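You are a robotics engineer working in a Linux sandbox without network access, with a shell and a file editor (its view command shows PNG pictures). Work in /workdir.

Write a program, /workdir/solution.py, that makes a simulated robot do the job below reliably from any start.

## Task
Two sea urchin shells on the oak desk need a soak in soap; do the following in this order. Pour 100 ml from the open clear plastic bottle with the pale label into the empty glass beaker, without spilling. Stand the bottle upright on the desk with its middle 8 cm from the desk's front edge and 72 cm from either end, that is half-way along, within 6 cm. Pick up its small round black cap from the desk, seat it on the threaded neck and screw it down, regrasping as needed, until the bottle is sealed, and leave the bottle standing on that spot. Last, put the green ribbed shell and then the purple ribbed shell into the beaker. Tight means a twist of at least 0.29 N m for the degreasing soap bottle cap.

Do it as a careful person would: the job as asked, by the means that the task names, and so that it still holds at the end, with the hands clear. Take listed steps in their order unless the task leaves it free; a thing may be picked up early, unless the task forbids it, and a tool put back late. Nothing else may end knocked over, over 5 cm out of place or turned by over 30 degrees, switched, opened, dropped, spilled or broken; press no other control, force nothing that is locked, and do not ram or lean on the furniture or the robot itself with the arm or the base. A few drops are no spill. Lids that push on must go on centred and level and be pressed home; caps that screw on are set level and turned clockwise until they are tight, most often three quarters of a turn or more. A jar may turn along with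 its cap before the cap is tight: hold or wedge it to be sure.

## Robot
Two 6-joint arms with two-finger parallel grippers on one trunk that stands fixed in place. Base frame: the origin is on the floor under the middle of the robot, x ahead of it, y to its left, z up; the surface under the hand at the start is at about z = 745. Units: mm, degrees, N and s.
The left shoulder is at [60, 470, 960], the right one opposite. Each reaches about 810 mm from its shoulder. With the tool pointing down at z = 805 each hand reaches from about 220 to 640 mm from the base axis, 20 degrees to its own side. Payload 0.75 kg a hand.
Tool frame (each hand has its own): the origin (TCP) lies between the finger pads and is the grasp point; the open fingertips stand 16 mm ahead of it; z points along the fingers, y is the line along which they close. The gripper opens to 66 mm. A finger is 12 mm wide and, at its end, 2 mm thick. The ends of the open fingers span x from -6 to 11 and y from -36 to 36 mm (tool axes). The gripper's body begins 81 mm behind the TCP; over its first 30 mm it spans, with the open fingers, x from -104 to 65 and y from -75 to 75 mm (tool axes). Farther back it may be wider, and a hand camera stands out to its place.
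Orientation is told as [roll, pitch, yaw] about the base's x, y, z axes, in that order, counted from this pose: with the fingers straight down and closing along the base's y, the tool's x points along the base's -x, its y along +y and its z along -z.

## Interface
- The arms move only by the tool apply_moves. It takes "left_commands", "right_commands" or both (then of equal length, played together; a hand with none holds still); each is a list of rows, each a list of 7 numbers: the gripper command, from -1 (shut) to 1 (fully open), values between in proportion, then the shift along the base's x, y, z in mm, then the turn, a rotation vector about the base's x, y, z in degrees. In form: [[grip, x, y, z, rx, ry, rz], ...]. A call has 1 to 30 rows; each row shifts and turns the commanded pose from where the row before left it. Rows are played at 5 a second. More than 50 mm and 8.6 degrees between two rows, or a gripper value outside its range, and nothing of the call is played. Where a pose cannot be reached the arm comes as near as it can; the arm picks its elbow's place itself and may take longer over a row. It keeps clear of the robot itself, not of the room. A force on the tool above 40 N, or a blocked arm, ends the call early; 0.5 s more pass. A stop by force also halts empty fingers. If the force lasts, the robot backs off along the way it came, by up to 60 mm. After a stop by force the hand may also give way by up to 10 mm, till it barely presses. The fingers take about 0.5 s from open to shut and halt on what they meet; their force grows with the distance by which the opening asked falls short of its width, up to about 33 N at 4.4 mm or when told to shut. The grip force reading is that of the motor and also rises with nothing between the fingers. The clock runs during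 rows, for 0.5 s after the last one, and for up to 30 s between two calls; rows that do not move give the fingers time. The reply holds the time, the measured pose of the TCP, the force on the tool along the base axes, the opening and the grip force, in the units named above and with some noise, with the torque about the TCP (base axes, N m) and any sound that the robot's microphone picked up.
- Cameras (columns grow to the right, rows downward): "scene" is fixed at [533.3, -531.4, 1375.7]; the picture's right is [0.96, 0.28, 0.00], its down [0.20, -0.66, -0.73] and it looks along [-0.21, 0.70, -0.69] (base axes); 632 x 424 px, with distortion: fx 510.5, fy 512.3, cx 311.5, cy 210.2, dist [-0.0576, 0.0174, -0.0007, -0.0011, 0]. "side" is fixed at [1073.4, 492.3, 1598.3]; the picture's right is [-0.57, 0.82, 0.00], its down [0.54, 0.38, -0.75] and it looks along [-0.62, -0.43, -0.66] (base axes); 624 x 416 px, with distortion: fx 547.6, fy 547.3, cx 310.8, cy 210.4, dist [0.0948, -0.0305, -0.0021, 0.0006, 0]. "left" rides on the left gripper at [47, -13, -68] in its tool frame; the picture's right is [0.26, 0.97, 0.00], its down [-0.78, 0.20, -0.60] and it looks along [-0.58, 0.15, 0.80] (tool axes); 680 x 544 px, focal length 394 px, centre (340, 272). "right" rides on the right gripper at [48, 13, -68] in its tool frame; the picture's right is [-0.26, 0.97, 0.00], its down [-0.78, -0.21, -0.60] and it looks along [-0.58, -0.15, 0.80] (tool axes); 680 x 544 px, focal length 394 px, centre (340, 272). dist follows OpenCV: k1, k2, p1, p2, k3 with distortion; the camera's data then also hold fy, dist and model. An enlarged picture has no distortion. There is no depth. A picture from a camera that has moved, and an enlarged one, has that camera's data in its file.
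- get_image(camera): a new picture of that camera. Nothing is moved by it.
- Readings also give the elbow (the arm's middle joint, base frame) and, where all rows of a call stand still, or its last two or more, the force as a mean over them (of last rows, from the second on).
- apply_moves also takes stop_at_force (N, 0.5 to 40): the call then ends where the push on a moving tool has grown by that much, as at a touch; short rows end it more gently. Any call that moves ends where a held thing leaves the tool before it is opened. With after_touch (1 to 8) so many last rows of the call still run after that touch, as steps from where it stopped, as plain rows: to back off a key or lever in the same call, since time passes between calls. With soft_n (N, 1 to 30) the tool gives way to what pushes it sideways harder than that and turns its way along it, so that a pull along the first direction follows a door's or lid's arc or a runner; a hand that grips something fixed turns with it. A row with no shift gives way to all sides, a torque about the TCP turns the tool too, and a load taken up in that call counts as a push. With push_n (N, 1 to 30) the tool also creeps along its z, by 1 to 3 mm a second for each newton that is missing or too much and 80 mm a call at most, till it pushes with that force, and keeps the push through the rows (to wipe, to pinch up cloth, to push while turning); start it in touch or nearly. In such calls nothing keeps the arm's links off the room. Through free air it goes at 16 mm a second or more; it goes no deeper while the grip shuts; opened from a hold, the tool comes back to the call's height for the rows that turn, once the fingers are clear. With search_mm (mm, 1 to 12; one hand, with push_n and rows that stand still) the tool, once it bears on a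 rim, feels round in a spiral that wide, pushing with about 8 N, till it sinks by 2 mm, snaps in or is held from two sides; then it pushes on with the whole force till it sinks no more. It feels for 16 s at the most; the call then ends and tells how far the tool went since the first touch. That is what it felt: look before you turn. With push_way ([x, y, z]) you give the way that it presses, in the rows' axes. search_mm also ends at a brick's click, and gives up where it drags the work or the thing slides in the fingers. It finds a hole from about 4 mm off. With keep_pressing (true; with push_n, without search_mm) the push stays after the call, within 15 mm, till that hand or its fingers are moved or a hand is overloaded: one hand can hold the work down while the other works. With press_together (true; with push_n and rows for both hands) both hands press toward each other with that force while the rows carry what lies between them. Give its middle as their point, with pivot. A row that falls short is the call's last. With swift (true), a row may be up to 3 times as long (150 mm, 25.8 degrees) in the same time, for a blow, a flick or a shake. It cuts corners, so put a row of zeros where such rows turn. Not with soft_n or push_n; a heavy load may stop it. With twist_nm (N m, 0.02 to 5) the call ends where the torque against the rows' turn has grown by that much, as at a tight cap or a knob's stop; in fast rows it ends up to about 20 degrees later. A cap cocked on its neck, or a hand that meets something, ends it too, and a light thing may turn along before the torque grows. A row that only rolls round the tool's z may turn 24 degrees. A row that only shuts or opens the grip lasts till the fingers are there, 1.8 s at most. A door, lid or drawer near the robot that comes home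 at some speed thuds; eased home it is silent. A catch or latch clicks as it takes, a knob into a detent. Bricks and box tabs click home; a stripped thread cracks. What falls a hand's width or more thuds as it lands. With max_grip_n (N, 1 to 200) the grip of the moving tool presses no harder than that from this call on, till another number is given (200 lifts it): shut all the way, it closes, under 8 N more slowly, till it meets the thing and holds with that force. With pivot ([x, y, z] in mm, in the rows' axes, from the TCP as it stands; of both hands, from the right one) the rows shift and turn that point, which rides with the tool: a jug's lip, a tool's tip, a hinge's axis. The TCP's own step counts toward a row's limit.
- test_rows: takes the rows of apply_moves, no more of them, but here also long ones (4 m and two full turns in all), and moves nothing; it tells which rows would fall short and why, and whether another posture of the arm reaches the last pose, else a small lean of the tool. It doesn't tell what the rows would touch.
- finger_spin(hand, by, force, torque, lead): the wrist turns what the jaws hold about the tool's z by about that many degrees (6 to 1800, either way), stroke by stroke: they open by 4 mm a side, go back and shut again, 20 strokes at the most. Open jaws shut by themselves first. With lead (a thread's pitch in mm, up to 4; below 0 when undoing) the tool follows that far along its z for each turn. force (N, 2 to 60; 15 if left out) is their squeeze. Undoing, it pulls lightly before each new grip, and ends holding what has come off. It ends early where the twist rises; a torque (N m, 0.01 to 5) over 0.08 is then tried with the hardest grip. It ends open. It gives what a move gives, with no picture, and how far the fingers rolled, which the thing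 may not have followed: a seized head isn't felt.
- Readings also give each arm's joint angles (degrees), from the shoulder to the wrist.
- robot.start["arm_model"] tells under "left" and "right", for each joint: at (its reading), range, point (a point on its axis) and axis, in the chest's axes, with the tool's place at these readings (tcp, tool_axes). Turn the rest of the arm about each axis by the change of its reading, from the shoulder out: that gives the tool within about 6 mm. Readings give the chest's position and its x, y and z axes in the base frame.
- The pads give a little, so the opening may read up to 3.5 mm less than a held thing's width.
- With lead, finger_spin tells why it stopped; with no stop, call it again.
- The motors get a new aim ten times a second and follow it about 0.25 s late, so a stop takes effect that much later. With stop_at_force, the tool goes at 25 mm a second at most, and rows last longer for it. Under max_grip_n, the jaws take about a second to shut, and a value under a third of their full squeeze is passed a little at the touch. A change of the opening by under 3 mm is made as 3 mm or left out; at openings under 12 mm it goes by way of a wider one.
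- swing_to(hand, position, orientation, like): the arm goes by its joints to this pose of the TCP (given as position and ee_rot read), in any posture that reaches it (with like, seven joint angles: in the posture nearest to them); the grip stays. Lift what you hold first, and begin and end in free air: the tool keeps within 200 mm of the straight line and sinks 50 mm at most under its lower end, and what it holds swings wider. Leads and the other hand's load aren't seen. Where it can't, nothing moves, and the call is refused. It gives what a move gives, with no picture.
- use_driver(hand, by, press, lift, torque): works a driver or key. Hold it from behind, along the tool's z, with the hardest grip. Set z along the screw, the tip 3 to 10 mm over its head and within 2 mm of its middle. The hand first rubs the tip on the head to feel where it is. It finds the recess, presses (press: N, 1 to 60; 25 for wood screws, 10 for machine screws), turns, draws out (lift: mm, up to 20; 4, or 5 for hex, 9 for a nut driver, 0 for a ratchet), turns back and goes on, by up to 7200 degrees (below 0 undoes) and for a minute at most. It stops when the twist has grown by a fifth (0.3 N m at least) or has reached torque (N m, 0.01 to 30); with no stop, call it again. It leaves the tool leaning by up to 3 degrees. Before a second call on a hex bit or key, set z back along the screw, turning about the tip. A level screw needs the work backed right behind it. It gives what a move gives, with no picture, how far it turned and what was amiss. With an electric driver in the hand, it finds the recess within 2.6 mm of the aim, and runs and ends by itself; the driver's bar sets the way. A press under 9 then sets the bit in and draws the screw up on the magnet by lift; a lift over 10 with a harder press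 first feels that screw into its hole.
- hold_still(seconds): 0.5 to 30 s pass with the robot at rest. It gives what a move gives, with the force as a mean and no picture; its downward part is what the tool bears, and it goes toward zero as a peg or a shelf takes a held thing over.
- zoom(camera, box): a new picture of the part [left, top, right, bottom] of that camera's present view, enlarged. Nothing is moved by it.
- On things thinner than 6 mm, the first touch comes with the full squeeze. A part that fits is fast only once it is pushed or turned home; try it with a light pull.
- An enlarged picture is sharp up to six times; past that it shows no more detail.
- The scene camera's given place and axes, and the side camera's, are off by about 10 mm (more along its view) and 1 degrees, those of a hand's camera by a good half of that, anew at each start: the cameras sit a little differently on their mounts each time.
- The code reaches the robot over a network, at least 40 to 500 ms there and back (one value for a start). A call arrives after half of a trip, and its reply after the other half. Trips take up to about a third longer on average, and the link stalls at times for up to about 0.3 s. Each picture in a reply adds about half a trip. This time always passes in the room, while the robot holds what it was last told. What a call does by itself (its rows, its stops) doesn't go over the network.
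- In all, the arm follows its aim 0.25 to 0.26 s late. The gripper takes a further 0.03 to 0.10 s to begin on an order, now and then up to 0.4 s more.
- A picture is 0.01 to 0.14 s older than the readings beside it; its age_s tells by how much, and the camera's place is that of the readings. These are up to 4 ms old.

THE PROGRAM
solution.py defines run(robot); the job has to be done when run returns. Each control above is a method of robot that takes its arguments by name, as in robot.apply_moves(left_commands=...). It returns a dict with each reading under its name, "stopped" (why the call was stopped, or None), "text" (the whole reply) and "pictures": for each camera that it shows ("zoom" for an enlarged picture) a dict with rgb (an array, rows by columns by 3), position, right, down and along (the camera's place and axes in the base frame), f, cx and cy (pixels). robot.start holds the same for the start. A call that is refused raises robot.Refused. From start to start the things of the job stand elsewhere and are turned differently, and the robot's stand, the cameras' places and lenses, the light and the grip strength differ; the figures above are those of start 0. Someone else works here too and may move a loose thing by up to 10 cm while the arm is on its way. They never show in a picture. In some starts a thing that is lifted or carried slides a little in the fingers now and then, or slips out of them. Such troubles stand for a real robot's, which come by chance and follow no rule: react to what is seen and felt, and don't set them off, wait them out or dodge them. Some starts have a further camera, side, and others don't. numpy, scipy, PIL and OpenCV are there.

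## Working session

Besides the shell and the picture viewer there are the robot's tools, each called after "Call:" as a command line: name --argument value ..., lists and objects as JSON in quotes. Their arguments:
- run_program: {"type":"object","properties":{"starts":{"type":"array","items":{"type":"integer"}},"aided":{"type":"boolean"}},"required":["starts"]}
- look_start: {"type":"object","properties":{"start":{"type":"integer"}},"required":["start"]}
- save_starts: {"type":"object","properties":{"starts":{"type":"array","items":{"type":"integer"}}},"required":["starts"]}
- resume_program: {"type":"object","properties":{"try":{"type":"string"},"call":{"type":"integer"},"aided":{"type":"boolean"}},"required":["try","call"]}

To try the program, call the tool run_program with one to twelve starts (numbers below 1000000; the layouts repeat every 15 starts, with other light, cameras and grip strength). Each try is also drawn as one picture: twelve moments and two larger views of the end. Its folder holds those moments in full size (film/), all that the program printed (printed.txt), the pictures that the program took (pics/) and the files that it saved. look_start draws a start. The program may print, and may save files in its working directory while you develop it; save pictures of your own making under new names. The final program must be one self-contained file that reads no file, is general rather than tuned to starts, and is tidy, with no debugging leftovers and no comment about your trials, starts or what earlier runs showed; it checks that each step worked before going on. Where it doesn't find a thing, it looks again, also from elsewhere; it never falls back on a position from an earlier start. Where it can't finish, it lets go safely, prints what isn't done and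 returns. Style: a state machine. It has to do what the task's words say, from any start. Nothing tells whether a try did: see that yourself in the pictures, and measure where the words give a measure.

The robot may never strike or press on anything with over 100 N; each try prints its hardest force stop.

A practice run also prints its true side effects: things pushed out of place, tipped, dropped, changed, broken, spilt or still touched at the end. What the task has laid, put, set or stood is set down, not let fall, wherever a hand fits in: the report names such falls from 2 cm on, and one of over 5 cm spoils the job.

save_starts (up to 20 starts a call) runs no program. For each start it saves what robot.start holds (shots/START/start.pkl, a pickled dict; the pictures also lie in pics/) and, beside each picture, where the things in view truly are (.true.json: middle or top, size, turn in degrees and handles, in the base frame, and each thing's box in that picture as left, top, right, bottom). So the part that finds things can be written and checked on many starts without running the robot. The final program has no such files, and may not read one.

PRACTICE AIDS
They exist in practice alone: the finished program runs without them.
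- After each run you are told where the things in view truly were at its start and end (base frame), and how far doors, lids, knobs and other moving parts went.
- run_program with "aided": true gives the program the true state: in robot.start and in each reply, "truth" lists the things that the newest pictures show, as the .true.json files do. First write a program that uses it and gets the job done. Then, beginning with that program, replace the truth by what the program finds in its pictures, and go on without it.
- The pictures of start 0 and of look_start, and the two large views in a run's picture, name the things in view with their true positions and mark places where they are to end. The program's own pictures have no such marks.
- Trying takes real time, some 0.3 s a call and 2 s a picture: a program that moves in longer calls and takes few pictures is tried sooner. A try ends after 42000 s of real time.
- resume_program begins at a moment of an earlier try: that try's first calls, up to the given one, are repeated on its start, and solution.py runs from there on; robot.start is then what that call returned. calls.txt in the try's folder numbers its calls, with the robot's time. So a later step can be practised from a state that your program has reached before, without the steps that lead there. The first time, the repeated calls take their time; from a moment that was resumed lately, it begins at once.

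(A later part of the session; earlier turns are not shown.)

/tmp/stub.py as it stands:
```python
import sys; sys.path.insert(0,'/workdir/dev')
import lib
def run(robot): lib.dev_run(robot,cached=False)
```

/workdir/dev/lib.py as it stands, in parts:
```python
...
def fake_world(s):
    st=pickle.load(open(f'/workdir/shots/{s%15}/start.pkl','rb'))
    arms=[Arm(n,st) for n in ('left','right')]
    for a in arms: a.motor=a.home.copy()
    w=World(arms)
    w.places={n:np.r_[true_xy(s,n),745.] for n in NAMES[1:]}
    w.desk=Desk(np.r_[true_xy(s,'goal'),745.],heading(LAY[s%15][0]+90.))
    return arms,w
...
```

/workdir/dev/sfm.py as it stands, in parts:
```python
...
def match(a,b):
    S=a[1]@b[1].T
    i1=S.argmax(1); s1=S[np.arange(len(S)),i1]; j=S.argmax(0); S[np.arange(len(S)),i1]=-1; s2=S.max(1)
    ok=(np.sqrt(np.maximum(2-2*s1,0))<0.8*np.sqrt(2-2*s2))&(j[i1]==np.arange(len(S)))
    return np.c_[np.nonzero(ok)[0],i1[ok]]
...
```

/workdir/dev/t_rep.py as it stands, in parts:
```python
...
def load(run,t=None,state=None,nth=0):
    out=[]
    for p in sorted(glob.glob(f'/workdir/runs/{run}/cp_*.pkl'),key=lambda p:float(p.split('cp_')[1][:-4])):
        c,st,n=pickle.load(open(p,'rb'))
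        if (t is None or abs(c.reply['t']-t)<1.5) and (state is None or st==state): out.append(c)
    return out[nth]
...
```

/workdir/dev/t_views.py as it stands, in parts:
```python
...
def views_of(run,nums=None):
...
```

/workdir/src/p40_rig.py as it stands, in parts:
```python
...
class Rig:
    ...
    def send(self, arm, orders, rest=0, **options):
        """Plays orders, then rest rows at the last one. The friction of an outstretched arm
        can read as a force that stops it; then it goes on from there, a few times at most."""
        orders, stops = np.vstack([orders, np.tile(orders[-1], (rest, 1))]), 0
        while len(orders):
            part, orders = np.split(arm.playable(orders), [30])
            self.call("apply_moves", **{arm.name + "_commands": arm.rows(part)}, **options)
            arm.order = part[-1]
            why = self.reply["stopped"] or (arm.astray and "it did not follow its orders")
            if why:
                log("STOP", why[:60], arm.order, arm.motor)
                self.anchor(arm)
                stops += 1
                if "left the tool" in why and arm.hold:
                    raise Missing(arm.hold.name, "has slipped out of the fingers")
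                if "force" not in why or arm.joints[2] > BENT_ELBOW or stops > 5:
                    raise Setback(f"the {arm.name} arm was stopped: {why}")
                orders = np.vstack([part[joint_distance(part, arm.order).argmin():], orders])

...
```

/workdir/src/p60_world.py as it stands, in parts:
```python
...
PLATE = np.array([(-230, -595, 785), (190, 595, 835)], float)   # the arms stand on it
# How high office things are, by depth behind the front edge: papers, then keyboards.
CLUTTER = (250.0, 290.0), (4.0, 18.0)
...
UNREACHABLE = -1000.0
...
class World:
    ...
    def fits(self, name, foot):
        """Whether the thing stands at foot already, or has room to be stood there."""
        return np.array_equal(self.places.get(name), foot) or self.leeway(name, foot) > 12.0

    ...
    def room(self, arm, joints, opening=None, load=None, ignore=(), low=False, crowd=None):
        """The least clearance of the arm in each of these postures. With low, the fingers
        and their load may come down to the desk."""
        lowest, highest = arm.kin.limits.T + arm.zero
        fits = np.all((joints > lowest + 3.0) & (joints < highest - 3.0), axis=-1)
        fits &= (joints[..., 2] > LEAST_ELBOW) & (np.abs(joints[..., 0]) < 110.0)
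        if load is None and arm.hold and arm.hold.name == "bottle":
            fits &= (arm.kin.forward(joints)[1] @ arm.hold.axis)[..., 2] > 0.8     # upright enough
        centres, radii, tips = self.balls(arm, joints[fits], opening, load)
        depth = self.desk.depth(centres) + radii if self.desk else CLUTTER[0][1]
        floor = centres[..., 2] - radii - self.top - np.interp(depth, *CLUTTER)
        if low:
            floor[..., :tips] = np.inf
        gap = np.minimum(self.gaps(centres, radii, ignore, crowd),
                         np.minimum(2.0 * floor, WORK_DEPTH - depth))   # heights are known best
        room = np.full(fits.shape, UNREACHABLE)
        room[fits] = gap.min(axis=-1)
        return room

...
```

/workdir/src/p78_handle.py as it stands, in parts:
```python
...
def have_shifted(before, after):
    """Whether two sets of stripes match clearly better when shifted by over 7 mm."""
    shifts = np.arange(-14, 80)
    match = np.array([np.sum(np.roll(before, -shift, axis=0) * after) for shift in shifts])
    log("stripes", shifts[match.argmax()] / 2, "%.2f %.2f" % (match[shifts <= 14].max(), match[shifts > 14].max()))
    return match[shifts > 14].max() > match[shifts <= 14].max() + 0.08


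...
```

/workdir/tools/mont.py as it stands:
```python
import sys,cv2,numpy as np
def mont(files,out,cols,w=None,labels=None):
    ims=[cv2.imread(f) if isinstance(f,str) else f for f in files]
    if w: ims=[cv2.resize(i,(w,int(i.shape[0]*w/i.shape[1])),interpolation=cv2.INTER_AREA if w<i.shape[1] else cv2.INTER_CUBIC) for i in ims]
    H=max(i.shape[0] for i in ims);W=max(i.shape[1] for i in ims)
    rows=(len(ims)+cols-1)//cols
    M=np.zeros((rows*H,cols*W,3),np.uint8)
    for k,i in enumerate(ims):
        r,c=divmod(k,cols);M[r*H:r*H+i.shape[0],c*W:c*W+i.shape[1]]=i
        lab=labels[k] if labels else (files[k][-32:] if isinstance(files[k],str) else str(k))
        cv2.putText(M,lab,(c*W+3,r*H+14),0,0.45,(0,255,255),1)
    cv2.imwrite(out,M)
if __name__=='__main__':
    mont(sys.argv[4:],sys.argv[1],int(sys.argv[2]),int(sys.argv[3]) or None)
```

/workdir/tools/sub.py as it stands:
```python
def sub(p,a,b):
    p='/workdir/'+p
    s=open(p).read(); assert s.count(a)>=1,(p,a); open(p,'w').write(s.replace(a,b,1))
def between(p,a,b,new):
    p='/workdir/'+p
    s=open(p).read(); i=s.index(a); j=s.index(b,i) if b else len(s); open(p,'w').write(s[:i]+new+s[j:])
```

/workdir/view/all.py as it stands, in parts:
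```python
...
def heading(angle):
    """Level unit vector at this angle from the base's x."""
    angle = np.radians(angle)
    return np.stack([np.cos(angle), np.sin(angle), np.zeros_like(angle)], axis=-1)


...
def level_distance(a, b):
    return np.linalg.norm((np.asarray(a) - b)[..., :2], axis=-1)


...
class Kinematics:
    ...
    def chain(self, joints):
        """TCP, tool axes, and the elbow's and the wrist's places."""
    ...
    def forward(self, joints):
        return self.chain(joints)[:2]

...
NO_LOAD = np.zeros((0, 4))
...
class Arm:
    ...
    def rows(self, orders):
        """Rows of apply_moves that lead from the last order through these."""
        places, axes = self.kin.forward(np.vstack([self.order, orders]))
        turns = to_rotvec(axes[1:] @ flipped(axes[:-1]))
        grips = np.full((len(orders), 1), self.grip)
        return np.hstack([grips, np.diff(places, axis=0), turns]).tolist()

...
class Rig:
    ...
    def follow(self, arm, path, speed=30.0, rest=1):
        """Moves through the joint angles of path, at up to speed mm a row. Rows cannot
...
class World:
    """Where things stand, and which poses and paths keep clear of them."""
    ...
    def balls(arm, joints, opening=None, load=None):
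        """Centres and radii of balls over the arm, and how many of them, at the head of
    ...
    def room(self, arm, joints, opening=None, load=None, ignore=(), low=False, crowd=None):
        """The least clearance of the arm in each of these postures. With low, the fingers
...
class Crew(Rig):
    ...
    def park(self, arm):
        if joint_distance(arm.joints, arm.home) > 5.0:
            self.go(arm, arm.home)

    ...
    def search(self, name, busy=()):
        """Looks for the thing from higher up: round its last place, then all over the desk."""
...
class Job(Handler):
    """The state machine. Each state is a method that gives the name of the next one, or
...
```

```bash
cd /workdir/dev; cat > /tmp/t.py <<'EOF'
import sys; sys.path.insert(0,'/workdir/dev')
from t_views import *
c,V=views_of('030_start70',(216,)); a=c.arms[0]
for q in (V[216].motor,[-2.68,10.24,161.61,63.71,-59.69,11.13],[-2.39,-18.62,162.72,84.21,-43.55,98.3],[-12.32,-20.97,148.87,44.36,-10.1,97.05],[-21.32,-6.97,147.21,0.4,-17.39,135.5]):
    p,A,e,w=a.kin.chain(np.array(q)); print(p.round(),A[:,2].round(2),A[:,0].round(2),e.round(),w.round())
print(a.home, a.zero)
c=load('030_start70',state='take_bottle',nth=1); a=c.arms[0]; print(a.motor, c.world.places)
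EOF
python /tmp/t.py; cat t_rep.py; ls ../runs/030_start70/film; sed -n 1,200p lib.py
```

```text
[305. 301. 947.] [ 0.39 -0.74 -0.54] [-0.21 -0.65  0.73] [  11.  476. 1262.] [ 228.  450. 1056.]
[297. 304. 859.] [ 0.41 -0.79 -0.45] [ 0.1   0.53 -0.85] [ 172.  465. 1245.] [214. 463. 948.]
[287. 324. 911.] [ 0.45 -0.7  -0.55] [ 0.75 -0.04  0.66] [  21.  472. 1264.] [ 197.  464. 1021.]
[402. 370. 976.] [ 0.81 -0.3  -0.51] [0.59 0.51 0.63] [  10.  481. 1262.] [ 241.  431. 1077.]
[416. 331. 926.] [ 0.78 -0.31 -0.54] [0.62 0.51 0.6 ] [  81.  462. 1265.] [ 260.  392. 1035.]
[  2.39 -22.04 104.55   0.    97.49   2.39] [-0.85 -0.02 -0.21  1.15 -1.01 -2.27]
[  1.51  31.02 153.23  69.81 -74.99   7.3 ] {'purple shell': array([431.15, 140.85, 745.55]), 'green shell': array([488.07,  -2.2 , 746.03]), 'cap': array([334.12, 318.93, 744.81]), 'beaker': array([436.15, 248.95, 745.55]), 'bottle': array([324.49, 234.05, 745.55])}
from lib import *
import lib
def load(run,t=None,state=None,nth=0):
    out=[]
    for p in sorted(glob.glob(f'/workdir/runs/{run}/cp_*.pkl'),key=lambda p:float(p.split('cp_')[1][:-4])):
        c,st,n=pickle.load(open(p,'rb'))
        if (t is None or abs(c.reply['t']-t)<1.5) and (state is None or st==state): out.append(c)
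    return out[nth]
class Stop(Exception): pass
if __name__=='__main__':
    c=load('019_start30',321.6)
    def send(self,arm,orders,rest=0,**o):
        print(arm.name,'from',arm.joints); print(np.c_[orders,arm.kin.forward(orders)[0]][:12].round(0)); raise Stop
    Job.send=send
    try: c.steady_bottle()
    except Stop: pass
    for run,t in (('019_start30',338.7),('019_start30',366),('019_start20',617),('019_start23',599),('019_start25',643)):
        c=load(run,t)
        for a in c.arms: print(run,t,a.name,'order',a.order.round(0),'motor',a.motor.round(0))
    print(c.arms[0].kin.limits.T)
00_0s.png
01_31s.png
02_65s.png
03_97s.png
04_142s.png
05_179s.png
06_235s.png
07_299s.png
08_374s.png
09_466s.png
10_609s.png
11_737s.png
import glob,pickle,sys,os
exec(compile(''.join(open(f).read() for f in sorted(glob.glob('/workdir/src/p*.py'))),'/workdir/view/all.py','exec'))
open('/workdir/view/all.py','w').write(''.join(open(f).read() for f in sorted(glob.glob('/workdir/src/p*.py'))))
np.set_printoptions(suppress=True,linewidth=200,precision=2)

import warnings; warnings.simplefilter('ignore')
sys.path.insert(0,'/workdir/tools')
from mont import mont
LAY={0:(-135,(488,92),(459,-39),(625,99),(566,170),(450,-164),(523,-81)),1:(-90,(380,210),(397,89),(510,349),(380,320),(506,-53),(555,114)),2:(-135,(488,92),(430,-4),(547,20),(566,170),(349,-168),(503,-81)),3:(-90,(330,210),(419,256),(510,262),(330,320),(444,22),(445,124)),4:(-90,(380,160),(449,250),(534,135),(380,270),(458,-26),(425,85)),5:(-90,(380,160),(373,69),(525,296),(380,270),(463,88),(518,150)),6:(-135,(488,21),(439,-120),(601,-107),(566,99),(438,-282),(522,-185)),7:(-90,(380,210),(393,246),(525,279),(380,320),(475,21),(554,42)),8:(-90,(380,160),(431,148),(541,299),(380,270),(528,-48),(463,44)),9:(-90,(430,160),(496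,107),(587,247),(430,270),(471,0),(546,-20)),10:(-90,(330,210),(390,48),(433,253),(330,320),(487,0),(428,143)),11:(-135,(382,-85),(427,-188),(521,-63),(460,-7),(337,-248),(418,-291)),12:(-135,(488,21),(392,-66),(606,-68),(566,99),(405,-285),(535,-176)),13:(-90,(330,160),(384,169),(501,187),(330,270),(433,-16),(511,99)),14:(-90,(330,210),(323,75),(461,258),(330,320),(420,58),(497,110))}
NAMES=['goal','bottle','beaker','cap','green shell','purple shell']
def true_xy(s,name): return np.array(LAY[s%15][1+NAMES.index(name)],float)
def load_cal(s):
    arms,V,*_=pickle.load(open(f'/workdir/runs/006_start{s}/cal.pkl','rb'))
    for v in V: v.place()
    return arms,V
def fake_world(s):
    st=pickle.load(open(f'/workdir/shots/{s%15}/start.pkl','rb'))
    arms=[Arm(n,st) for n in ('left','right')]
    for a in arms: a.motor=a.home.copy()
    w=World(arms)
    w.places={n:np.r_[true_xy(s,n),745.] for n in NAMES[1:]}
    w.desk=Desk(np.r_[true_xy(s,'goal'),745.],heading(LAY[s%15][0]+90.))
    return arms,w
_LOG=[None]
def log(*a):
    if _LOG[0] is None: _LOG[0]=open('out.txt','w') if not os.getcwd().endswith('dev') else sys.stdout
    print(*a,file=_LOG[0],flush=True)
def load_run(path):
    key,arms,world,views,pairs,cov=pickle.load(open(path,'rb'))
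    for v in views: v.tones=None
    return arms,world,views
def dev_crew(robot,cls=None):
    """a crew with the cached calibration of this start"""
    c=(cls or Crew)(robot)
    key=np.r_[robot.start['left_position'],robot.start['right_position']]
    for path in sorted(glob.glob('/workdir/dev/cache/*.pkl')):
        k,zs,places,top,spot,inward,s=pickle.load(open(path,'rb'))
        if np.abs(k-key).max()<1.0:
            for a,(z,m,e) in zip(c.arms,zs): a.zero,a.mount,a.extra_lead=z,m,e
            c.world.places,c.world.top,c.world.desk=places,top,Desk(spot,inward)
            c.s=s
            for a in c.arms: c.park(a)
            return c
    raise RuntimeError('no cache')
def save(name,view):
    rgb=view.rgb if hasattr(view,'rgb') else view
    cv2.imwrite(name,rgb[...,::-1])
def truth(reply,*words):
    return [(t['name'],t.get('centre'),{k:v for k,v in t.items() if k not in('name','centre','size','box','yaw','foot_top_z')}) for t in reply.get('truth',[]) if any(w in t['name'] for w in words)]
def _keep(self,name,view):
    self.__dict__.setdefault('kept',{})[name]=view; view.tones=None
    save(name+'.png',view); pickle.dump(self.kept,open('kept.pkl','wb'))
def _tr(self,word):
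    if 'truth' not in self.robot.start: return ''
    out={}
    for cam in ('scene','left'):
        for t in self.robot.get_image(camera=cam).get('truth',[]):
            if word in t['name']: out[tuple(t['centre'])]={k:v for k,v in t.items() if k not in('name','centre','size','box','foot_top_z')}
        if out: break
    return out
Crew.keep=_keep; Crew.tr=_tr
class Counting:
    def __init__(s,r,n=0): s._r=r; s.count=n
    def __getattr__(s,k):
        v=getattr(s._r,k)
        if k in('start','Refused'): return v
        def f(**a):
            s.count+=1; r=v(**a)
            if r.get('sound') or 'ound' in r.get('text','').replace('around',''): log('SOUND',s.count,r['text'][-160:].replace('\n',' '))
            return r
        return f
def _checkpoint(self,state):
    self.pause(0.5)
    log('##',state,'call',self.robot.count,'t %.0f'%self.reply['t'])
    r,k,cal=self.robot,self.__dict__.pop('kept',{}),self.calibration; self.robot=None; self.calibration=None
    pickle.dump((self,state,r.count),open('cp_%.2f.pkl'%self.reply['t'],'wb')); self.robot,self.kept,self.calibration=r,k,cal
def _ring(self,tag,arm):
    t=self.tr('soap bottle'); c=arm.hold.point(arm.pose,79.)
    if t:
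        k=min(t,key=lambda k:np.linalg.norm(c-k)); ax=arm.pose[1]@arm.hold.axis
        log('truth',tag,np.array(k)-c,'tilt',t[k]['tilt'],'vs %.0f'%np.degrees(np.arccos(ax[2])),'w',arm.width)
    v=self.look(arm); self.keep('own'+tag,v); self.kept['hold'+tag]=(copy.copy(arm.hold),arm.pose)
Job.checkpoint=_checkpoint; Crew.ring=_ring
def _keep(self,name,view):
    self.__dict__.setdefault('kept',{})[name]=view; view.tones=None
Crew.keep=_keep
def dev_run(robot,cached=True,state='take_bottle',prep=None):
    import traceback
    c=None
    try:
        if robot.start['t']>0:
            path=sorted(glob.glob('/workdir/runs/*/cp_%.2f.pkl'%robot.start['t']))[-1]
            c,state,n=pickle.load(open(path,'rb')); c.robot=Counting(robot,n)
        else:
            try: assert cached; c=dev_crew(Counting(robot),Job)
            except (RuntimeError,AssertionError): c=Job(Counting(robot)); state='survey'
        if prep: state=prep(c) or state
        c.run(state)
        if 'truth' not in robot.start: pass
    except Exception: log(traceback.format_exc()[-900:]); print('EXC')
    K={k:v for k,v in getattr(c,'kept',{}).items() if not (k[0]=='g' and k[1:].isdigit())}
    for v in K.values():
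        if hasattr(v,'tones'): v.tones=None
    pickle.dump(K,open('kept.pkl','wb')); log('END')
```

```bash
cd /workdir; cat > solution.py <<'EOF'
import sys; sys.path.insert(0,'/workdir/dev')
from lib import *
def run(robot):
    c=Job(robot); a=c.arms[0]; rng=np.random.default_rng(0); out=[]
    for x in c.arms: c.park(x)
    for bend in (1,-1):
        q0=np.array([-10,-10,125,0,bend*35,0.])
        c.follow(a,[q0],rest=3)
        for i in range(130):
            q=np.array([rng.uniform(-70,50),rng.uniform(-30,30),rng.uniform(158,174),rng.uniform(-100,100),bend*rng.uniform(15,95),rng.uniform(-160,160)])
            qs=np.linspace(a.order,q,31)[1:]
            try: t=robot.test_rows(left_commands=a.rows(qs))['text']
            except robot.Refused as e: t='REF '+str(e)
            out.append((qs,t))
    pickle.dump(out,open('selfc.pkl','wb'))
    c.follow(a,[[-6.9,-20.5,153.9,95.8,-44,149.6]],rest=3)
    qs=np.linspace(a.order,[-2.39,-14.62,166.72,80,-45,70],25)[1:]
    r=robot.apply_moves(left_commands=a.rows(qs)); print(r['stopped']); print(r['text'])
EOF
```

```text
(no output)
```

Call:
run_program --starts '[6]'

```text
start 6: the program ran to its end; ended at 127 s after 269 calls; force stops 0; side effects: none; picture: runs/031_start6/film.png
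truly, at the start (base frame, mm): degreasing soap bottle middle [439.0, -120.0, 824.0], turned 2.0 degrees; lab beaker middle [601.0, -107.0, 792.0], turned 41.0 degrees; desk top top [672.0, -163.0, 745.0], turned -135.0 degrees; sea urchin shell middle [438.0, -282.0, 757.0], turned 111.0 degrees; sea urchin shell middle [522.0, -185.0, 757.0], turned -111.0 degrees; degreasing soap bottle cap middle [566.0, 99.0, 753.0], turned -135.0 degrees
truly, at the end (base frame, mm): degreasing soap bottle middle [439.0, -120.0, 824.0], turned 2.0 degrees; lab beaker middle [601.0, -107.0, 792.0], turned 41.0 degrees; desk top top [672.0, -163.0, 745.0], turned -135.0 degrees; sea urchin shell middle [438.0, -282.0, 757.0], turned 111.0 degrees; sea urchin shell middle [522.0, -185.0, 757.0], turned -111.0 degrees; desk lamp shade middle [439.0, -749.0, 1059.0], turned to -0.0 degrees (shut -10.0, open 45.0); computer mouse middle [389.0, -502.0, 767.0], turned -65.0 degrees; mouse mat middle [339.0, -481.0, 746.0], turned -139.0 degrees; wide monitor power button middle [508.0, -650.0, 861.0], slid to -0.0 (shut 0.0, open 3.0); degreasing soap bottle cap middle [566.0, 99.0, 753.0], turned -135.0 degrees; desk lamp lower arm middle [385.0, -831.0, 930.0], turned to -0.0 degrees (shut -30.0, open 20.0); desk lamp switch middle [367.0, -770.0, 783.0], turned to -0.0 degrees (shut 0.0, open 50.0)
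truly, parts that move: desk lamp shade turns from -10 (shut) to 45 (open) degrees: -0 at the start, -0 to -0 on the way, -0 at the end; desk lamp lower arm turns from -30 (shut) to 20 (open) degrees: -0 at the start, -0 to -0 on the way, -0 at the end; desk lamp switch turns from 0 (shut) to 50 (open) degrees: -0 at the start, -0 to -0 on the way, -0 at the end; earbud case lid turns from 0 (shut) to 110 (open) degrees: -0 at the start, -0 to -0 on the way, -0 at the end; wide monitor power button slides from 0 (shut) to 3 (open) mm: -0 at the start, -0 to -0 on the way, -0 at the end
None
t: 126.6
left_position: [281.4, 315.6, 908.0]
left_ee_rot: [42.9, 40.9, 173.7]
left_force: [1.1, -3.4, 6.9]
left_moment: [0.39, -0.05, 0.11]
left_width: 66.0
left_gripper_force: 0.0
left_joint angles: [3.5, -17.0, 0.0, 162.0, -86.1, -44.8, -98.4]
left_elbow: [28.9, 472.0, 1264.1]
left hand out of reach, approached as far as the arm can: row 17 (row 17: the arm would meet the robot's body; short by 3.0 mm and 4.0 degrees)
right_position: [299.0, -479.6, 1098.7]
right_ee_rot: [-0.4, 0.1, 0.1]
right_force: [10.7, 0.2, 7.1]
right_moment: [0.1, 0.35, -0.02]
right_width: 66.0
right_gripper_force: 0.0
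right_joint angles: [-2.0, -22.1, 0.0, 104.9, -0.4, 97.4, -2.2]
right_elbow: [2.0, -468.0, 1260.1]
left joints allow a turn about the tool's z of: [70.0, -270.0]
chest position: [0.0, 0.1, 960.0]
chest axes: [[1.0, 0.0, 0.0], [0.0, 1.0, 0.0], [0.0, 0.0, 1.0]]
```

```bash
cd /workdir; cp /tmp/stub.py solution.py; cd dev; cat > t_self.py <<'EOF'
from lib import *
import re
D=pickle.load(open('/workdir/runs/031_start6/selfc.pkl','rb'))
print(collections.Counter(re.sub(r'[-\d.]+','N',t)[:230] for q,t in D).most_common(8))
print([t[:600] for q,t in D if 'meet' in t][:2])
EOF
python t_self.py
```

```text
[('every row is in reach', 100), ("left hand would fall short: row N, N, N, N, N, N, N, N, N, N, N, N (row N: the arm would meet the robot's body; short by N mm and N degrees; no clear posture reaches the last pose from here)", 13), ("left hand would fall short: row N, N (row N: the arm would meet the robot's body; short by N mm and N degrees; no clear posture reaches the last pose from here; it does with the tool turned by [N, N, N] degrees about the base axes", 11), ("left hand would fall short: row N, N, N, N, N, N, N, N, N, N, N, N, N (row N: the arm would meet the robot's body; short by N mm and N degrees; no clear posture reaches the last pose from here)", 10), ("left hand would fall short: row N, N, N, N, N, N, N, N, N, N, N, N, N, N (row N: the arm would meet the robot's body; short by N mm and N degrees; no clear posture reaches the last pose from here)", 9), ("left hand would fall short: row N (row N: the arm would meet the robot's body; short by N mm and N degrees; no clear posture reaches the last pose from here; it does with the tool turned by [N, N, N] degrees about the base axes)", 9), ("left hand would fall short: row N, N, N, N, N, N, N, N, N, N, N, N, N, N,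 N (row N: the arm would meet the robot's body; short by N mm and N degrees; no clear posture reaches the last pose from here)", 8), ("left hand would fall short: row N, N, N, N, N, N, N, N, N, N (row N: the arm would meet the robot's body; short by N mm and N degrees; no clear posture reaches the last pose from here)", 8)]
["left hand would fall short: row 27, 28, 29, 30 (row 27: the arm would meet the robot's body; short by 7.0 mm and 4.0 degrees; no clear posture reaches the last pose from here; it does with the tool turned by [0.0, 5.0, -14.0] degrees about the base axes)", "left hand would fall short: row 24, 25, 26, 27, 28, 29, 30 (row 24: the arm would meet the robot's body; short by 8.0 mm and 5.0 degrees; no clear posture reaches the last pose from here; it does with the tool turned by [-24.0, 8.0, 16.0] degrees about the base axes)"]
```

```bash
cd /workdir/dev; cat > t_self.py <<'EOF'
from lib import *
import re
D=pickle.load(open('/workdir/runs/031_start6/selfc.pkl','rb'))
arms,w=fake_world(6); a=arms[0]
B=[];OK=[]
for qs,t in D:
    m=re.search(r'\(row (\d+): ([^;]*)',t)
    if not m: OK+=list(qs); continue
    i=int(m[1])-1; OK+=list(qs[:max(i-1,0)]); B.append((qs[i],m[2]))
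print(collections.Counter(b[1] for b in B))
Q=np.array([b[0] for b in B if 'body' in b[1]]); OK=np.array(OK)
def gaps(q):
    c,r,tips=World.balls(a,q,66.,NO_LOAD); c=c[:,tips:-12]; r=r[tips:-12]
    return c-a.kin.shoulder,r
c,r=gaps(Q); co,_=gaps(OK)
from scipy.optimize import minimize
def g(p,c,q):
    ctr=np.array([p[0],p[1],0])+p[2]*heading(q[:,0])
    d=c-ctr[:,None]; d[...,2]=(d[...,2]-p[3]).clip(0)
    return np.linalg.norm(d,axis=-1)-r
for p in ([0,0,0,0],[0,0,0,40],[0,0,0,80],[0,0,0,120]):
    x=g(p,c,Q); print(p,np.percentile(x.min(1),[0,5,25,50,75,95,100]).round(),np.bincount(x.argmin(1)),np.percentile(g(p,co,OK).min(1),[0,1,5]).round())
x=g([0,0,0,40],c,Q); room=w.room(a,Q)
for i in np.argsort(-x.min(1))[:25]: print(Q[i].round(),x[i].min().round(),x[i].argmin(),c[i,x[i].argmin()].round(),a.kin.forward(Q[i])[0].round(),room[i].round())
EOF
python t_self.py
```

```text
Counter({"the arm would meet the robot's body": 160})
[0, 0, 0, 0] [ 43.  64.  92. 107. 121. 147. 162.] [22  0  0  0 34  0  0 38 27  0 39] [ 49.  78. 105.]
[0, 0, 0, 40] [ 42.  62.  92. 107. 121. 147. 162.] [22  0  0  0 33  0  0 40 27  0 38] [ 38.  72. 100.]
[0, 0, 0, 80] [ 42.  62.  92. 107. 121. 147. 162.] [21  0  0  0 33  0  0 41 27  0 38] [37. 71. 98.]
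[0, 0, 0, 120] [ 42.  62.  92. 107. 121. 147. 162.] [21  0  0  0 33  0  0 41 27  0 38] [37. 71. 98.]
[-32.  -0. 142. -38.  50. -62.] 162.0 4 [ 129. -136.  -26.] [204. 269. 849.] 2.0
[-38.   2. 145. -38.  43. -23.] 160.0 4 [ 138. -125.  -62.] [185. 267. 825.] -10.0
[-37.   0. 147. -14.  31.  50.] 159.0 10 [ 144. -102.  -79.] [227. 313. 808.] -10.0
[-27.   7. 143. -37.  49.  64.] 157.0 10 [ 136. -111.  -74.] [203. 296. 816.] -9.0
[-31.   4. 142. -28.  52. -28.] 157.0 4 [156. -96. -55.] [195. 305. 826.] -9.0
[-27.  13. 146. -40.  34.  47.] 155.0 10 [ 126. -118. -107.] [214. 309. 774.] -11.0
[-33.  20. 154.  45. -20. -70.] 148.0 7 [ 159. -105.  -37.] [249. 288. 741.] -75.0
[ 14.   8. 140.  34.  62.  68.] 148.0 0 [151.  86. -29.] [213. 609. 837.] 9.0
[-59.   7. 155. -81. -19.  21.] 147.0 7 [  98. -162.    5.] [248. 282. 788.] -17.0
[ 27.  12. 149.  40.  27.  84.] 147.0 8 [ 174.   39. -106.] [222. 618. 765.] -13.0
[-38.   9. 155.  63. -42. -16.] 146.0 7 [ 148. -116.   -2.] [214. 200. 831.] -10.0
[-47.   6. 155.  62. -24.  67.] 145.0 7 [ 128. -137.    9.] [200. 215. 808.] -14.0
[-30.  19. 155.  66. -29. -54.] 144.0 7 [162. -92. -33.] [229. 273. 757.] -43.0
[-46.  15. 156.  12. -31.  80.] 140.0 7 [ 127. -131.  -20.] [260. 234. 786.] -20.0
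[ -5.   6. 147. -29.  56.  -4.] 136.0 4 [161. -10. -73.] [203. 377. 821.] -10.0
[-34.   4. 150.  -8.  30.  30.] 135.0 10 [126. -88. -94.] [219. 345. 787.] -11.0
[-30.   2. 143. -21.  55. -57.] 135.0 4 [133. -90. -36.] [188. 329. 830.] -7.0
[-26.   4. 143.  -1.  57. -57.] 134.0 4 [154. -44. -36.] [202. 396. 822.] -9.0
[-38.   4. 150. -11.  37. -38.] 134.0 4 [140. -76. -76.] [188. 342. 790.] -11.0
[-60.  -1. 157.  64. -41.  43.] 133.0 7 [  88. -150.   27.] [105. 162. 871.] -4.0
[-46.  -7. 157.  42.  23. -31.] 132.0 7 [ 120. -125.   46.] [248. 350. 818.] -5.0
[-38.   1. 145.  15.  51.  13.] 131.0 10 [134. -65. -50.] [222. 394. 822.] -10.0
[ 27.  19. 155. -85.  38. -28.] 131.0 8 [ 140.   81. -152.] [289. 448. 769.] -21.0
[-33.  -7. 146. -12.  53. -43.] 130.0 4 [139. -70. -23.] [190. 345. 845.] -4.0
[-15.   8. 154. -44.  37.  17.] 129.0 4 [ 150.  -40. -111.] [193. 346. 785.] -13.0
```

```bash
cd /workdir/dev; cat >> t_self.py <<'EOF'
print()
k=np.flatnonzero(room>5)
for i in k[np.argsort(-x[k].min(1))][:22]: print(Q[i].round(),x[i].min().round(),x[i].argmin(),c[i,x[i].argmin()].round(),a.kin.forward(Q[i])[0].round(),room[i].round())
print(np.sort(x[k].min(1)).round())
used=np.array([[-15,-5,167,49,-62,-16],[-7,-2,163,50,-61,-18],[-1,20,160,40,-68,0],[-15,16,159,14,-69,-4],[-4,20,158,61,-65,0],[-32,30,157,3,-82,0],[-13,0,156,-98,19,131],[-11,30,156,37,-79,1],[-25,30,156,15,-81,0],[-2.68,10.24,161.61,63.71,-59.69,11.13],[-2.39,-18.62,162.72,84.21,-43.55,98.3]],float)
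print(g([0,0,0,40],gaps(used)[0],used).min(1).round(),w.room(a,used,low=True,ignore=tuple(SHAPES)).round())
EOF
python t_self.py | tail -28
```

```text
[ 27.  19. 155. -85.  38. -28.] 131.0 8 [ 140.   81. -152.] [289. 448. 769.] -21.0
[-33.  -7. 146. -12.  53. -43.] 130.0 4 [139. -70. -23.] [190. 345. 845.] -4.0
[-15.   8. 154. -44.  37.  17.] 129.0 4 [ 150.  -40. -111.] [193. 346. 785.] -13.0

[ 14.   8. 140.  34.  62.  68.] 148.0 0 [151.  86. -29.] [213. 609. 837.] 9.0
[ 16. -11. 150.  11.  58. -68.] 109.0 4 [109.  79.  -5.] [190. 543. 850.] 10.0
[ 32. -16. 156. -38.  59.  16.] 108.0 10 [124. -19.  -7.] [223. 447. 868.] 7.0
[ 32.   1. 153. -46.  60. -72.] 105.0 8 [108.  82. -76.] [238. 436. 845.] 18.0
[ 19.  -6. 159.  66.  49.  57.] 104.0 8 [127.  47. -80.] [176. 656. 853.] 14.0
[-19. -13. 148. -10.  69.  -8.] 104.0 10 [ 94. -77.   7.] [170. 400. 874.] 22.0
[ 46.  26. 157. -82. -68. -87.] 103.0 8 [ -1. 134. -82.] [ 61. 736. 827.] 13.0
[ 17. -18. 151. -13.  62.  -7.] 102.0 10 [119. -16.  -1.] [199. 470. 869.] 13.0
[ 13.  -5. 158. -57.  64. -54.] 97.0 4 [111. -54. -11.] [217. 352. 876.] 18.0
[  42.  -11.  163.  -94.  -71. -125.] 95.0 8 [ 43. 119. -61.] [ 55. 717. 936.] 33.0
[  18.    1.  155.  -36.   24. -113.] 95.0 8 [110.  62. -75.] [266. 487. 792.] 19.0
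[  1.  -8. 164.  77.  63.  38.] 95.0 8 [120.  36. -86.] [195. 646. 890.] 8.0
[-44.   0. 150.  43.  48. 109.] 95.0 8 [ 89. -89. -51.] [259. 418. 829.] 25.0
[ -3. -16. 161. -58.  47. -25.] 93.0 4 [105. -56. -40.] [218. 339. 864.] 6.0
[ -1. -16. 161. -81.  26. -90.] 92.0 8 [120. -26. -55.] [301. 381. 867.] 39.0
[-18.   3. 154.  72.  64.  86.] 91.0 8 [122.  10. -59.] [280. 579. 879.] 35.0
[-24. -14. 151. -28.  64. -44.] 89.0 4 [ 96. -62.  -5.] [146. 338. 874.] 23.0
[  9.  -4. 154. -52.  63. -83.] 87.0 8 [117.  12. -54.] [219. 352. 870.] 40.0
[ -8. -22. 164.  11.  19.  70.] 87.0 0 [111. -19. -55.] [252. 457. 835.] 7.0
[ 17. -23. 161. -19.  32. 126.] 85.0 0 [107.  31. -39.] [243. 490. 845.] 7.0
[ -22.   -6.  154.  -54.   44. -112.] 84.0 8 [ 97. -61. -43.] [200. 294. 846.] 14.0
[  9.  -7. 155. -44.  75. -71.] 83.0 8 [112.  22. -50.] [172. 352. 893.] 29.0
[ 42.  44.  51.  56.  56.  59.  60.  62.  67.  68.  68.  69.  78.  79.  80.  83.  84.  85.  87.  87.  89.  91.  92.  93.  95.  95.  95.  95.  97. 102. 103. 104. 104. 105. 108. 109. 148.]
[ 84. 105. 116. 124. 127. 123. 139. 128. 128. 112.  96.] [52. 73. 49. 61. 28. 16. 36. 26. 20. 28. 50.]
```

```bash
cd /workdir; cat > /tmp/e.py <<'EOF'
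from sub import *
sub('src/p78_handle.py','return match[shifts > 14].max() > match[shifts <= 14].max() + 0.08','return match[shifts > 14].max() > 2.0 * match[shifts <= 14].max() + 0.04')
sub('src/p60_world.py','''# How high office things''','''COLUMN = 98.0               # the robot keeps each hand so far from its shoulder's axis
# How high office things''')
sub('src/p60_world.py','''        room = np.full(fits.shape, UNREACHABLE)
        room[fits] = gap.min(axis=-1)
''','''        column = (level_distance(centres, arm.kin.shoulder) - radii - COLUMN)[..., :-12]
        room = np.full(fits.shape, UNREACHABLE)
        room[fits] = np.minimum(gap.min(axis=-1), column.min(axis=-1))
''')
sub('src/p40_rig.py','''            why = self.reply["stopped"] or (arm.astray and "it did not follow its orders")
''','''            short = arm.astray or "out of reach" in self.reply["text"]
            why = self.reply["stopped"] or (short and "it did not follow its orders")
''')
EOF
PYTHONPATH=tools python /tmp/e.py; sed -n 20,125p runs/030_start63/out.txt | cut -c1-150; grep -n -B6 -A12 SETBACK runs/030_start72/out.txt | cut -c1-150
```

```text
stripes 0.0 0.51 0.09
stripes 0.5 0.63 0.09
stripes -0.5 0.66 0.06
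spot bottle 1 [542.76 352.51 921.84] 0.15 0.51 1.0
watcher sees bottle [-1.3 -2.8  0. ]
spot beaker 1 [513.7  270.   838.93] 0.04 0.08 1.0
spot beaker 1 [528.75 289.75 838.93] 0.07 0.14 1.0
spot beaker 1 [521.85 257.9  838.93] 0.05 0.06 1.0
spot beaker 1 [527.95 285.05 838.93] 0.17 0.34 1.0
watcher sees [18.7  23.75  0.  ]
SETBACK in aim_bottle: the beaker is no longer where it was
spot beaker 1 [558.2  138.7  838.54] 0.04 0.07 0.6
spot beaker 1 [548.85 113.8  838.54] 0.03 0.13 0.6
spot beaker 1 [395.55 110.2  838.54] 0.03 0.01 0.5
spot beaker 1 [558.2  138.7  838.54] 0.04 0.07 0.6
spot beaker 1 [548.85 113.8  838.54] 0.03 0.13 0.6
spot beaker 1 [395.55 110.2  838.54] 0.03 0.01 0.5
spot beaker 1 [562.95 142.95 838.54] 0.04 0.02 1.0
spot beaker 1 [627.45 161.25 838.54] 0.03 0.01 0.5
spot beaker 1 [504.25 286.8  838.54] 0.03 0.04 0.5
spot beaker 2 [562.75 142.45 838.54] 0.03 0.00 1.5
spot beaker 1 [529.35 283.9  838.54] 0.06 0.23 0.4
spot beaker 3 [521.9  294.8  838.54] 0.04 0.06 0.8
spot beaker 1 [533.   289.15 838.54] 0.09 0.17 0.8
spot beaker 1 [491.9  343.25 838.54] 0.06 0.21 0.3
spot beaker 3 [529.4  284.25 838.54] 0.07 0.08 1.8
spot beaker 3 [491.9  343.25 838.54] 0.06 0.21 0.3
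spot beaker 1 [427.65  27.4  838.54] 0.04 0.01 1.0
spot beaker 1 [420.45  88.6  838.54] 0.04 0.06 0.4
spot beaker 1 [425.25  56.6  838.54] 0.03 0.06 0.7
spot beaker 3 [533.   289.15 838.54] 0.08 0.13 1.2
spot beaker 3 [491.9  343.25 838.54] 0.06 0.21 0.3
spot beaker 1 [391.45  47.4  838.54] 0.04 0.09 0.3
spot beaker 1 [373.25 -59.85 838.54] 0.04 0.05 0.3
spot beaker 1 [402.5   26.15 838.54] 0.04 0.08 0.5
spot beaker 3 [531.   283.15 838.54] 0.09 0.12 1.3
spot beaker 3 [488.7  340.65 838.54] 0.06 0.09 0.6
spot beaker 1 [382.1   97.5  838.54] 0.03 0.04 1.0
spot beaker 1 [463.45 265.9  838.54] 0.03 0.00 0.7
spot beaker 1 [462.5  317.7  838.54] 0.03 0.04 0.7
spot beaker 3 [603.95  81.55 838.54] 0.03 -0.02 1.8
spot beaker 3 [463.25 268.5  838.54] 0.03 0.03 1.2
spot beaker 3 [619.3   73.45 838.54] 0.03 -0.04 1.8
spot beaker 1 [ 246.6  -122.65  838.54] 0.07 0.28 0.2
spot beaker 1 [ 304.85 -145.6   838.54] 0.06 0.06 0.6
spot beaker 1 [ 276.05 -197.4   838.54] 0.05 0.11 0.2
spot beaker 3 [ 246.6  -122.65  838.54] 0.07 0.28 0.2
spot beaker 3 [ 304.85 -145.6   838.54] 0.06 0.06 0.6
spot beaker 3 [ 276.05 -197.4   838.54] 0.05 0.11 0.2
spot beaker 1 [361.8   38.95 838.54] 0.03 0.05 0.5
spot beaker 1 [408.7   12.45 838.54] 0.03 -0.00 1.0
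spot beaker 1 [344.4  -11.8  838.54] 0.02 0.02 0.9
spot beaker 3 [ 246.6  -122.65  838.54] 0.05 0.13 0.4
spot beaker 3 [ 234.8  -144.05  838.54] 0.04 0.27 0.1
spot beaker 3 [463.45 265.9  838.54] 0.03 0.00 0.7
spot beaker 1 [529.2  283.45 838.54] 0.07 0.24 0.4
spot beaker 3 [529.2  283.45 838.54] 0.07 0.24 0.4
spot beaker 3 [ 246.6  -122.65  838.54] 0.05 0.13 0.4
spot beaker 1 [481.35 -45.35 838.54] 0.04 0.01 1.0
spot beaker 1 [489.7   12.   838.54] 0.04 0.02 1.0
spot beaker 1 [631.35   5.7  838.54] 0.04 0.11 0.3
spot beaker 3 [529.2  283.45 838.54] 0.07 0.24 0.4
spot beaker 1 [559.5   -3.   838.54] 0.03 0.10 0.4
spot beaker 1 [628.45 -13.05 838.54] 0.03 0.01 0.7
spot beaker 1 [604.9  -54.85 838.54] 0.03 0.05 0.7
spot beaker 3 [529.2  283.45 838.54] 0.07 0.24 0.4
SETBACK in aim_bottle: the beaker was not found
## aim_bottle call 141 t 349
stripes 0.0 0.97 0.10
spot bottle 1 [543.38 354.96 920.78] 0.17 0.49 1.0
watcher sees bottle [-0.1 -2.3  0. ]
spot beaker 1 [516.6  250.4  838.93] 0.04 0.08 1.0
spot beaker 1 [525.6  287.25 838.93] 0.13 0.25 1.0
watcher sees [16.35 25.95  0.  ]
SETBACK in aim_bottle: the beaker is no longer where it was
spot beaker 1 [523.5  287.95 838.54] 0.03 0.21 0.2
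spot beaker 1 [571.75  99.5  838.54] 0.03 0.11 0.4
spot beaker 1 [491.15 292.25 838.54] 0.03 0.04 0.2
spot beaker 1 [523.5  287.95 838.54] 0.03 0.21 0.2
spot beaker 1 [571.75  99.5  838.54] 0.03 0.11 0.4
spot beaker 1 [491.15 292.25 838.54] 0.03 0.04 0.2
spot beaker 1 [628.95 194.55 838.54] 0.03 0.02 0.5
spot beaker 1 [562.15 142.45 838.54] 0.03 0.03 1.0
spot beaker 1 [507.9  226.7  838.54] 0.03 0.01 1.0
spot beaker 2 [524.9  288.3  838.54] 0.02 0.10 0.7
spot beaker 2 [507.7  226.9  838.54] 0.02 0.00 2.0
spot beaker 2 [629.1  118.55 838.54] 0.02 0.02 0.6
spot beaker 1 [524.95 287.45 838.54] 0.05 0.34 0.4
spot beaker 1 [499.85 298.7  838.54] 0.04 0.06 0.1
spot beaker 3 [524.95 288.   838.54] 0.03 0.18 1.1
spot beaker 1 [525.2  287.9  838.54] 0.09 0.21 0.9
spot beaker 3 [525.2  287.7  838.54] 0.12 0.20 1.8
## aim_bottle call 169 t 426
stripes 0.0 0.89 0.07
spot bottle 1 [562.91 379.14 920.42] 0.17 0.55 1.0
watcher sees bottle [-0.4 -2.3  0. ]
spot beaker 1 [526.05 288.4  838.54] 0.20 0.44 1.0
watcher sees [0.85 0.7  0.  ]
confirm beaker 1 [-0.2  0.   0. ] 0.47 1.0
## pour call 192 t 460
first gush 89.0 [0, 0, 0, 0, 0, 0, 0, 0, 0, 0, 0, 0, 0, 35, 45, 45]
tip 89.0 7.5 93.1 3 [80, 89, 87, 87]
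tip 92.9 7.5 90.9 1 [87]
tip 93.0 8.2 91.0 1 [98, 95, 95]
tip 93.7 8.2 91.7 1 [107, 106]
end read 106.44600000000011
72-over t 510 [-0.21 -0.21  3.97] az -26 w 31.6 None 
73-first t 515 [ 0.12 -1.15 -0.89] az -26 w 31.6 None 
74-stopped in row 4 (left hand): it sank and bears again, or is held from two sides; the commanded pose is now the measured one stopped in row 4 (left
75-searched t 526 [  1.98  -1.2  -14.76] az -26 w 31.4 None 
76-cap down [  1.41  -0.41 -10.75] 2 wall 3.26 3.95
77-cap in hand [-1.99 -0.15 -3.62] 0
78:SETBACK in seat_cap: the cap has slid in the fingers
79-touched at -38.0 [  0.14  -1.07 -32.57] [-18.1   9.8  11.1]
80-## take_cap call 297 t 574
81-spot cap 1 [532.92 102.47 750.71] 1.25 0.34 1.0
82-spot cap 1 [536.92  98.65 750.71] 1.41 0.54 1.0
83-confirm cap 1 [-6.44 -1.23 -2.11] 0.51 1.0
84-confirm cap 2 [ 1.43  0.   -2.05] 0.35 2.0
85-confirm cap 1 [-7.73 -2.28  0.19] 0.46 1.0
86-squeeze cap 33.0 12.4
87-in hand less planned [ 2.69 -0.    5.31]
88-## seat_cap call 328 t 636
89-cap in hand [-0.11 -2.12 -2.2 ] 0
90-cap in hand [-0.11  0.34  0.22] 0
```

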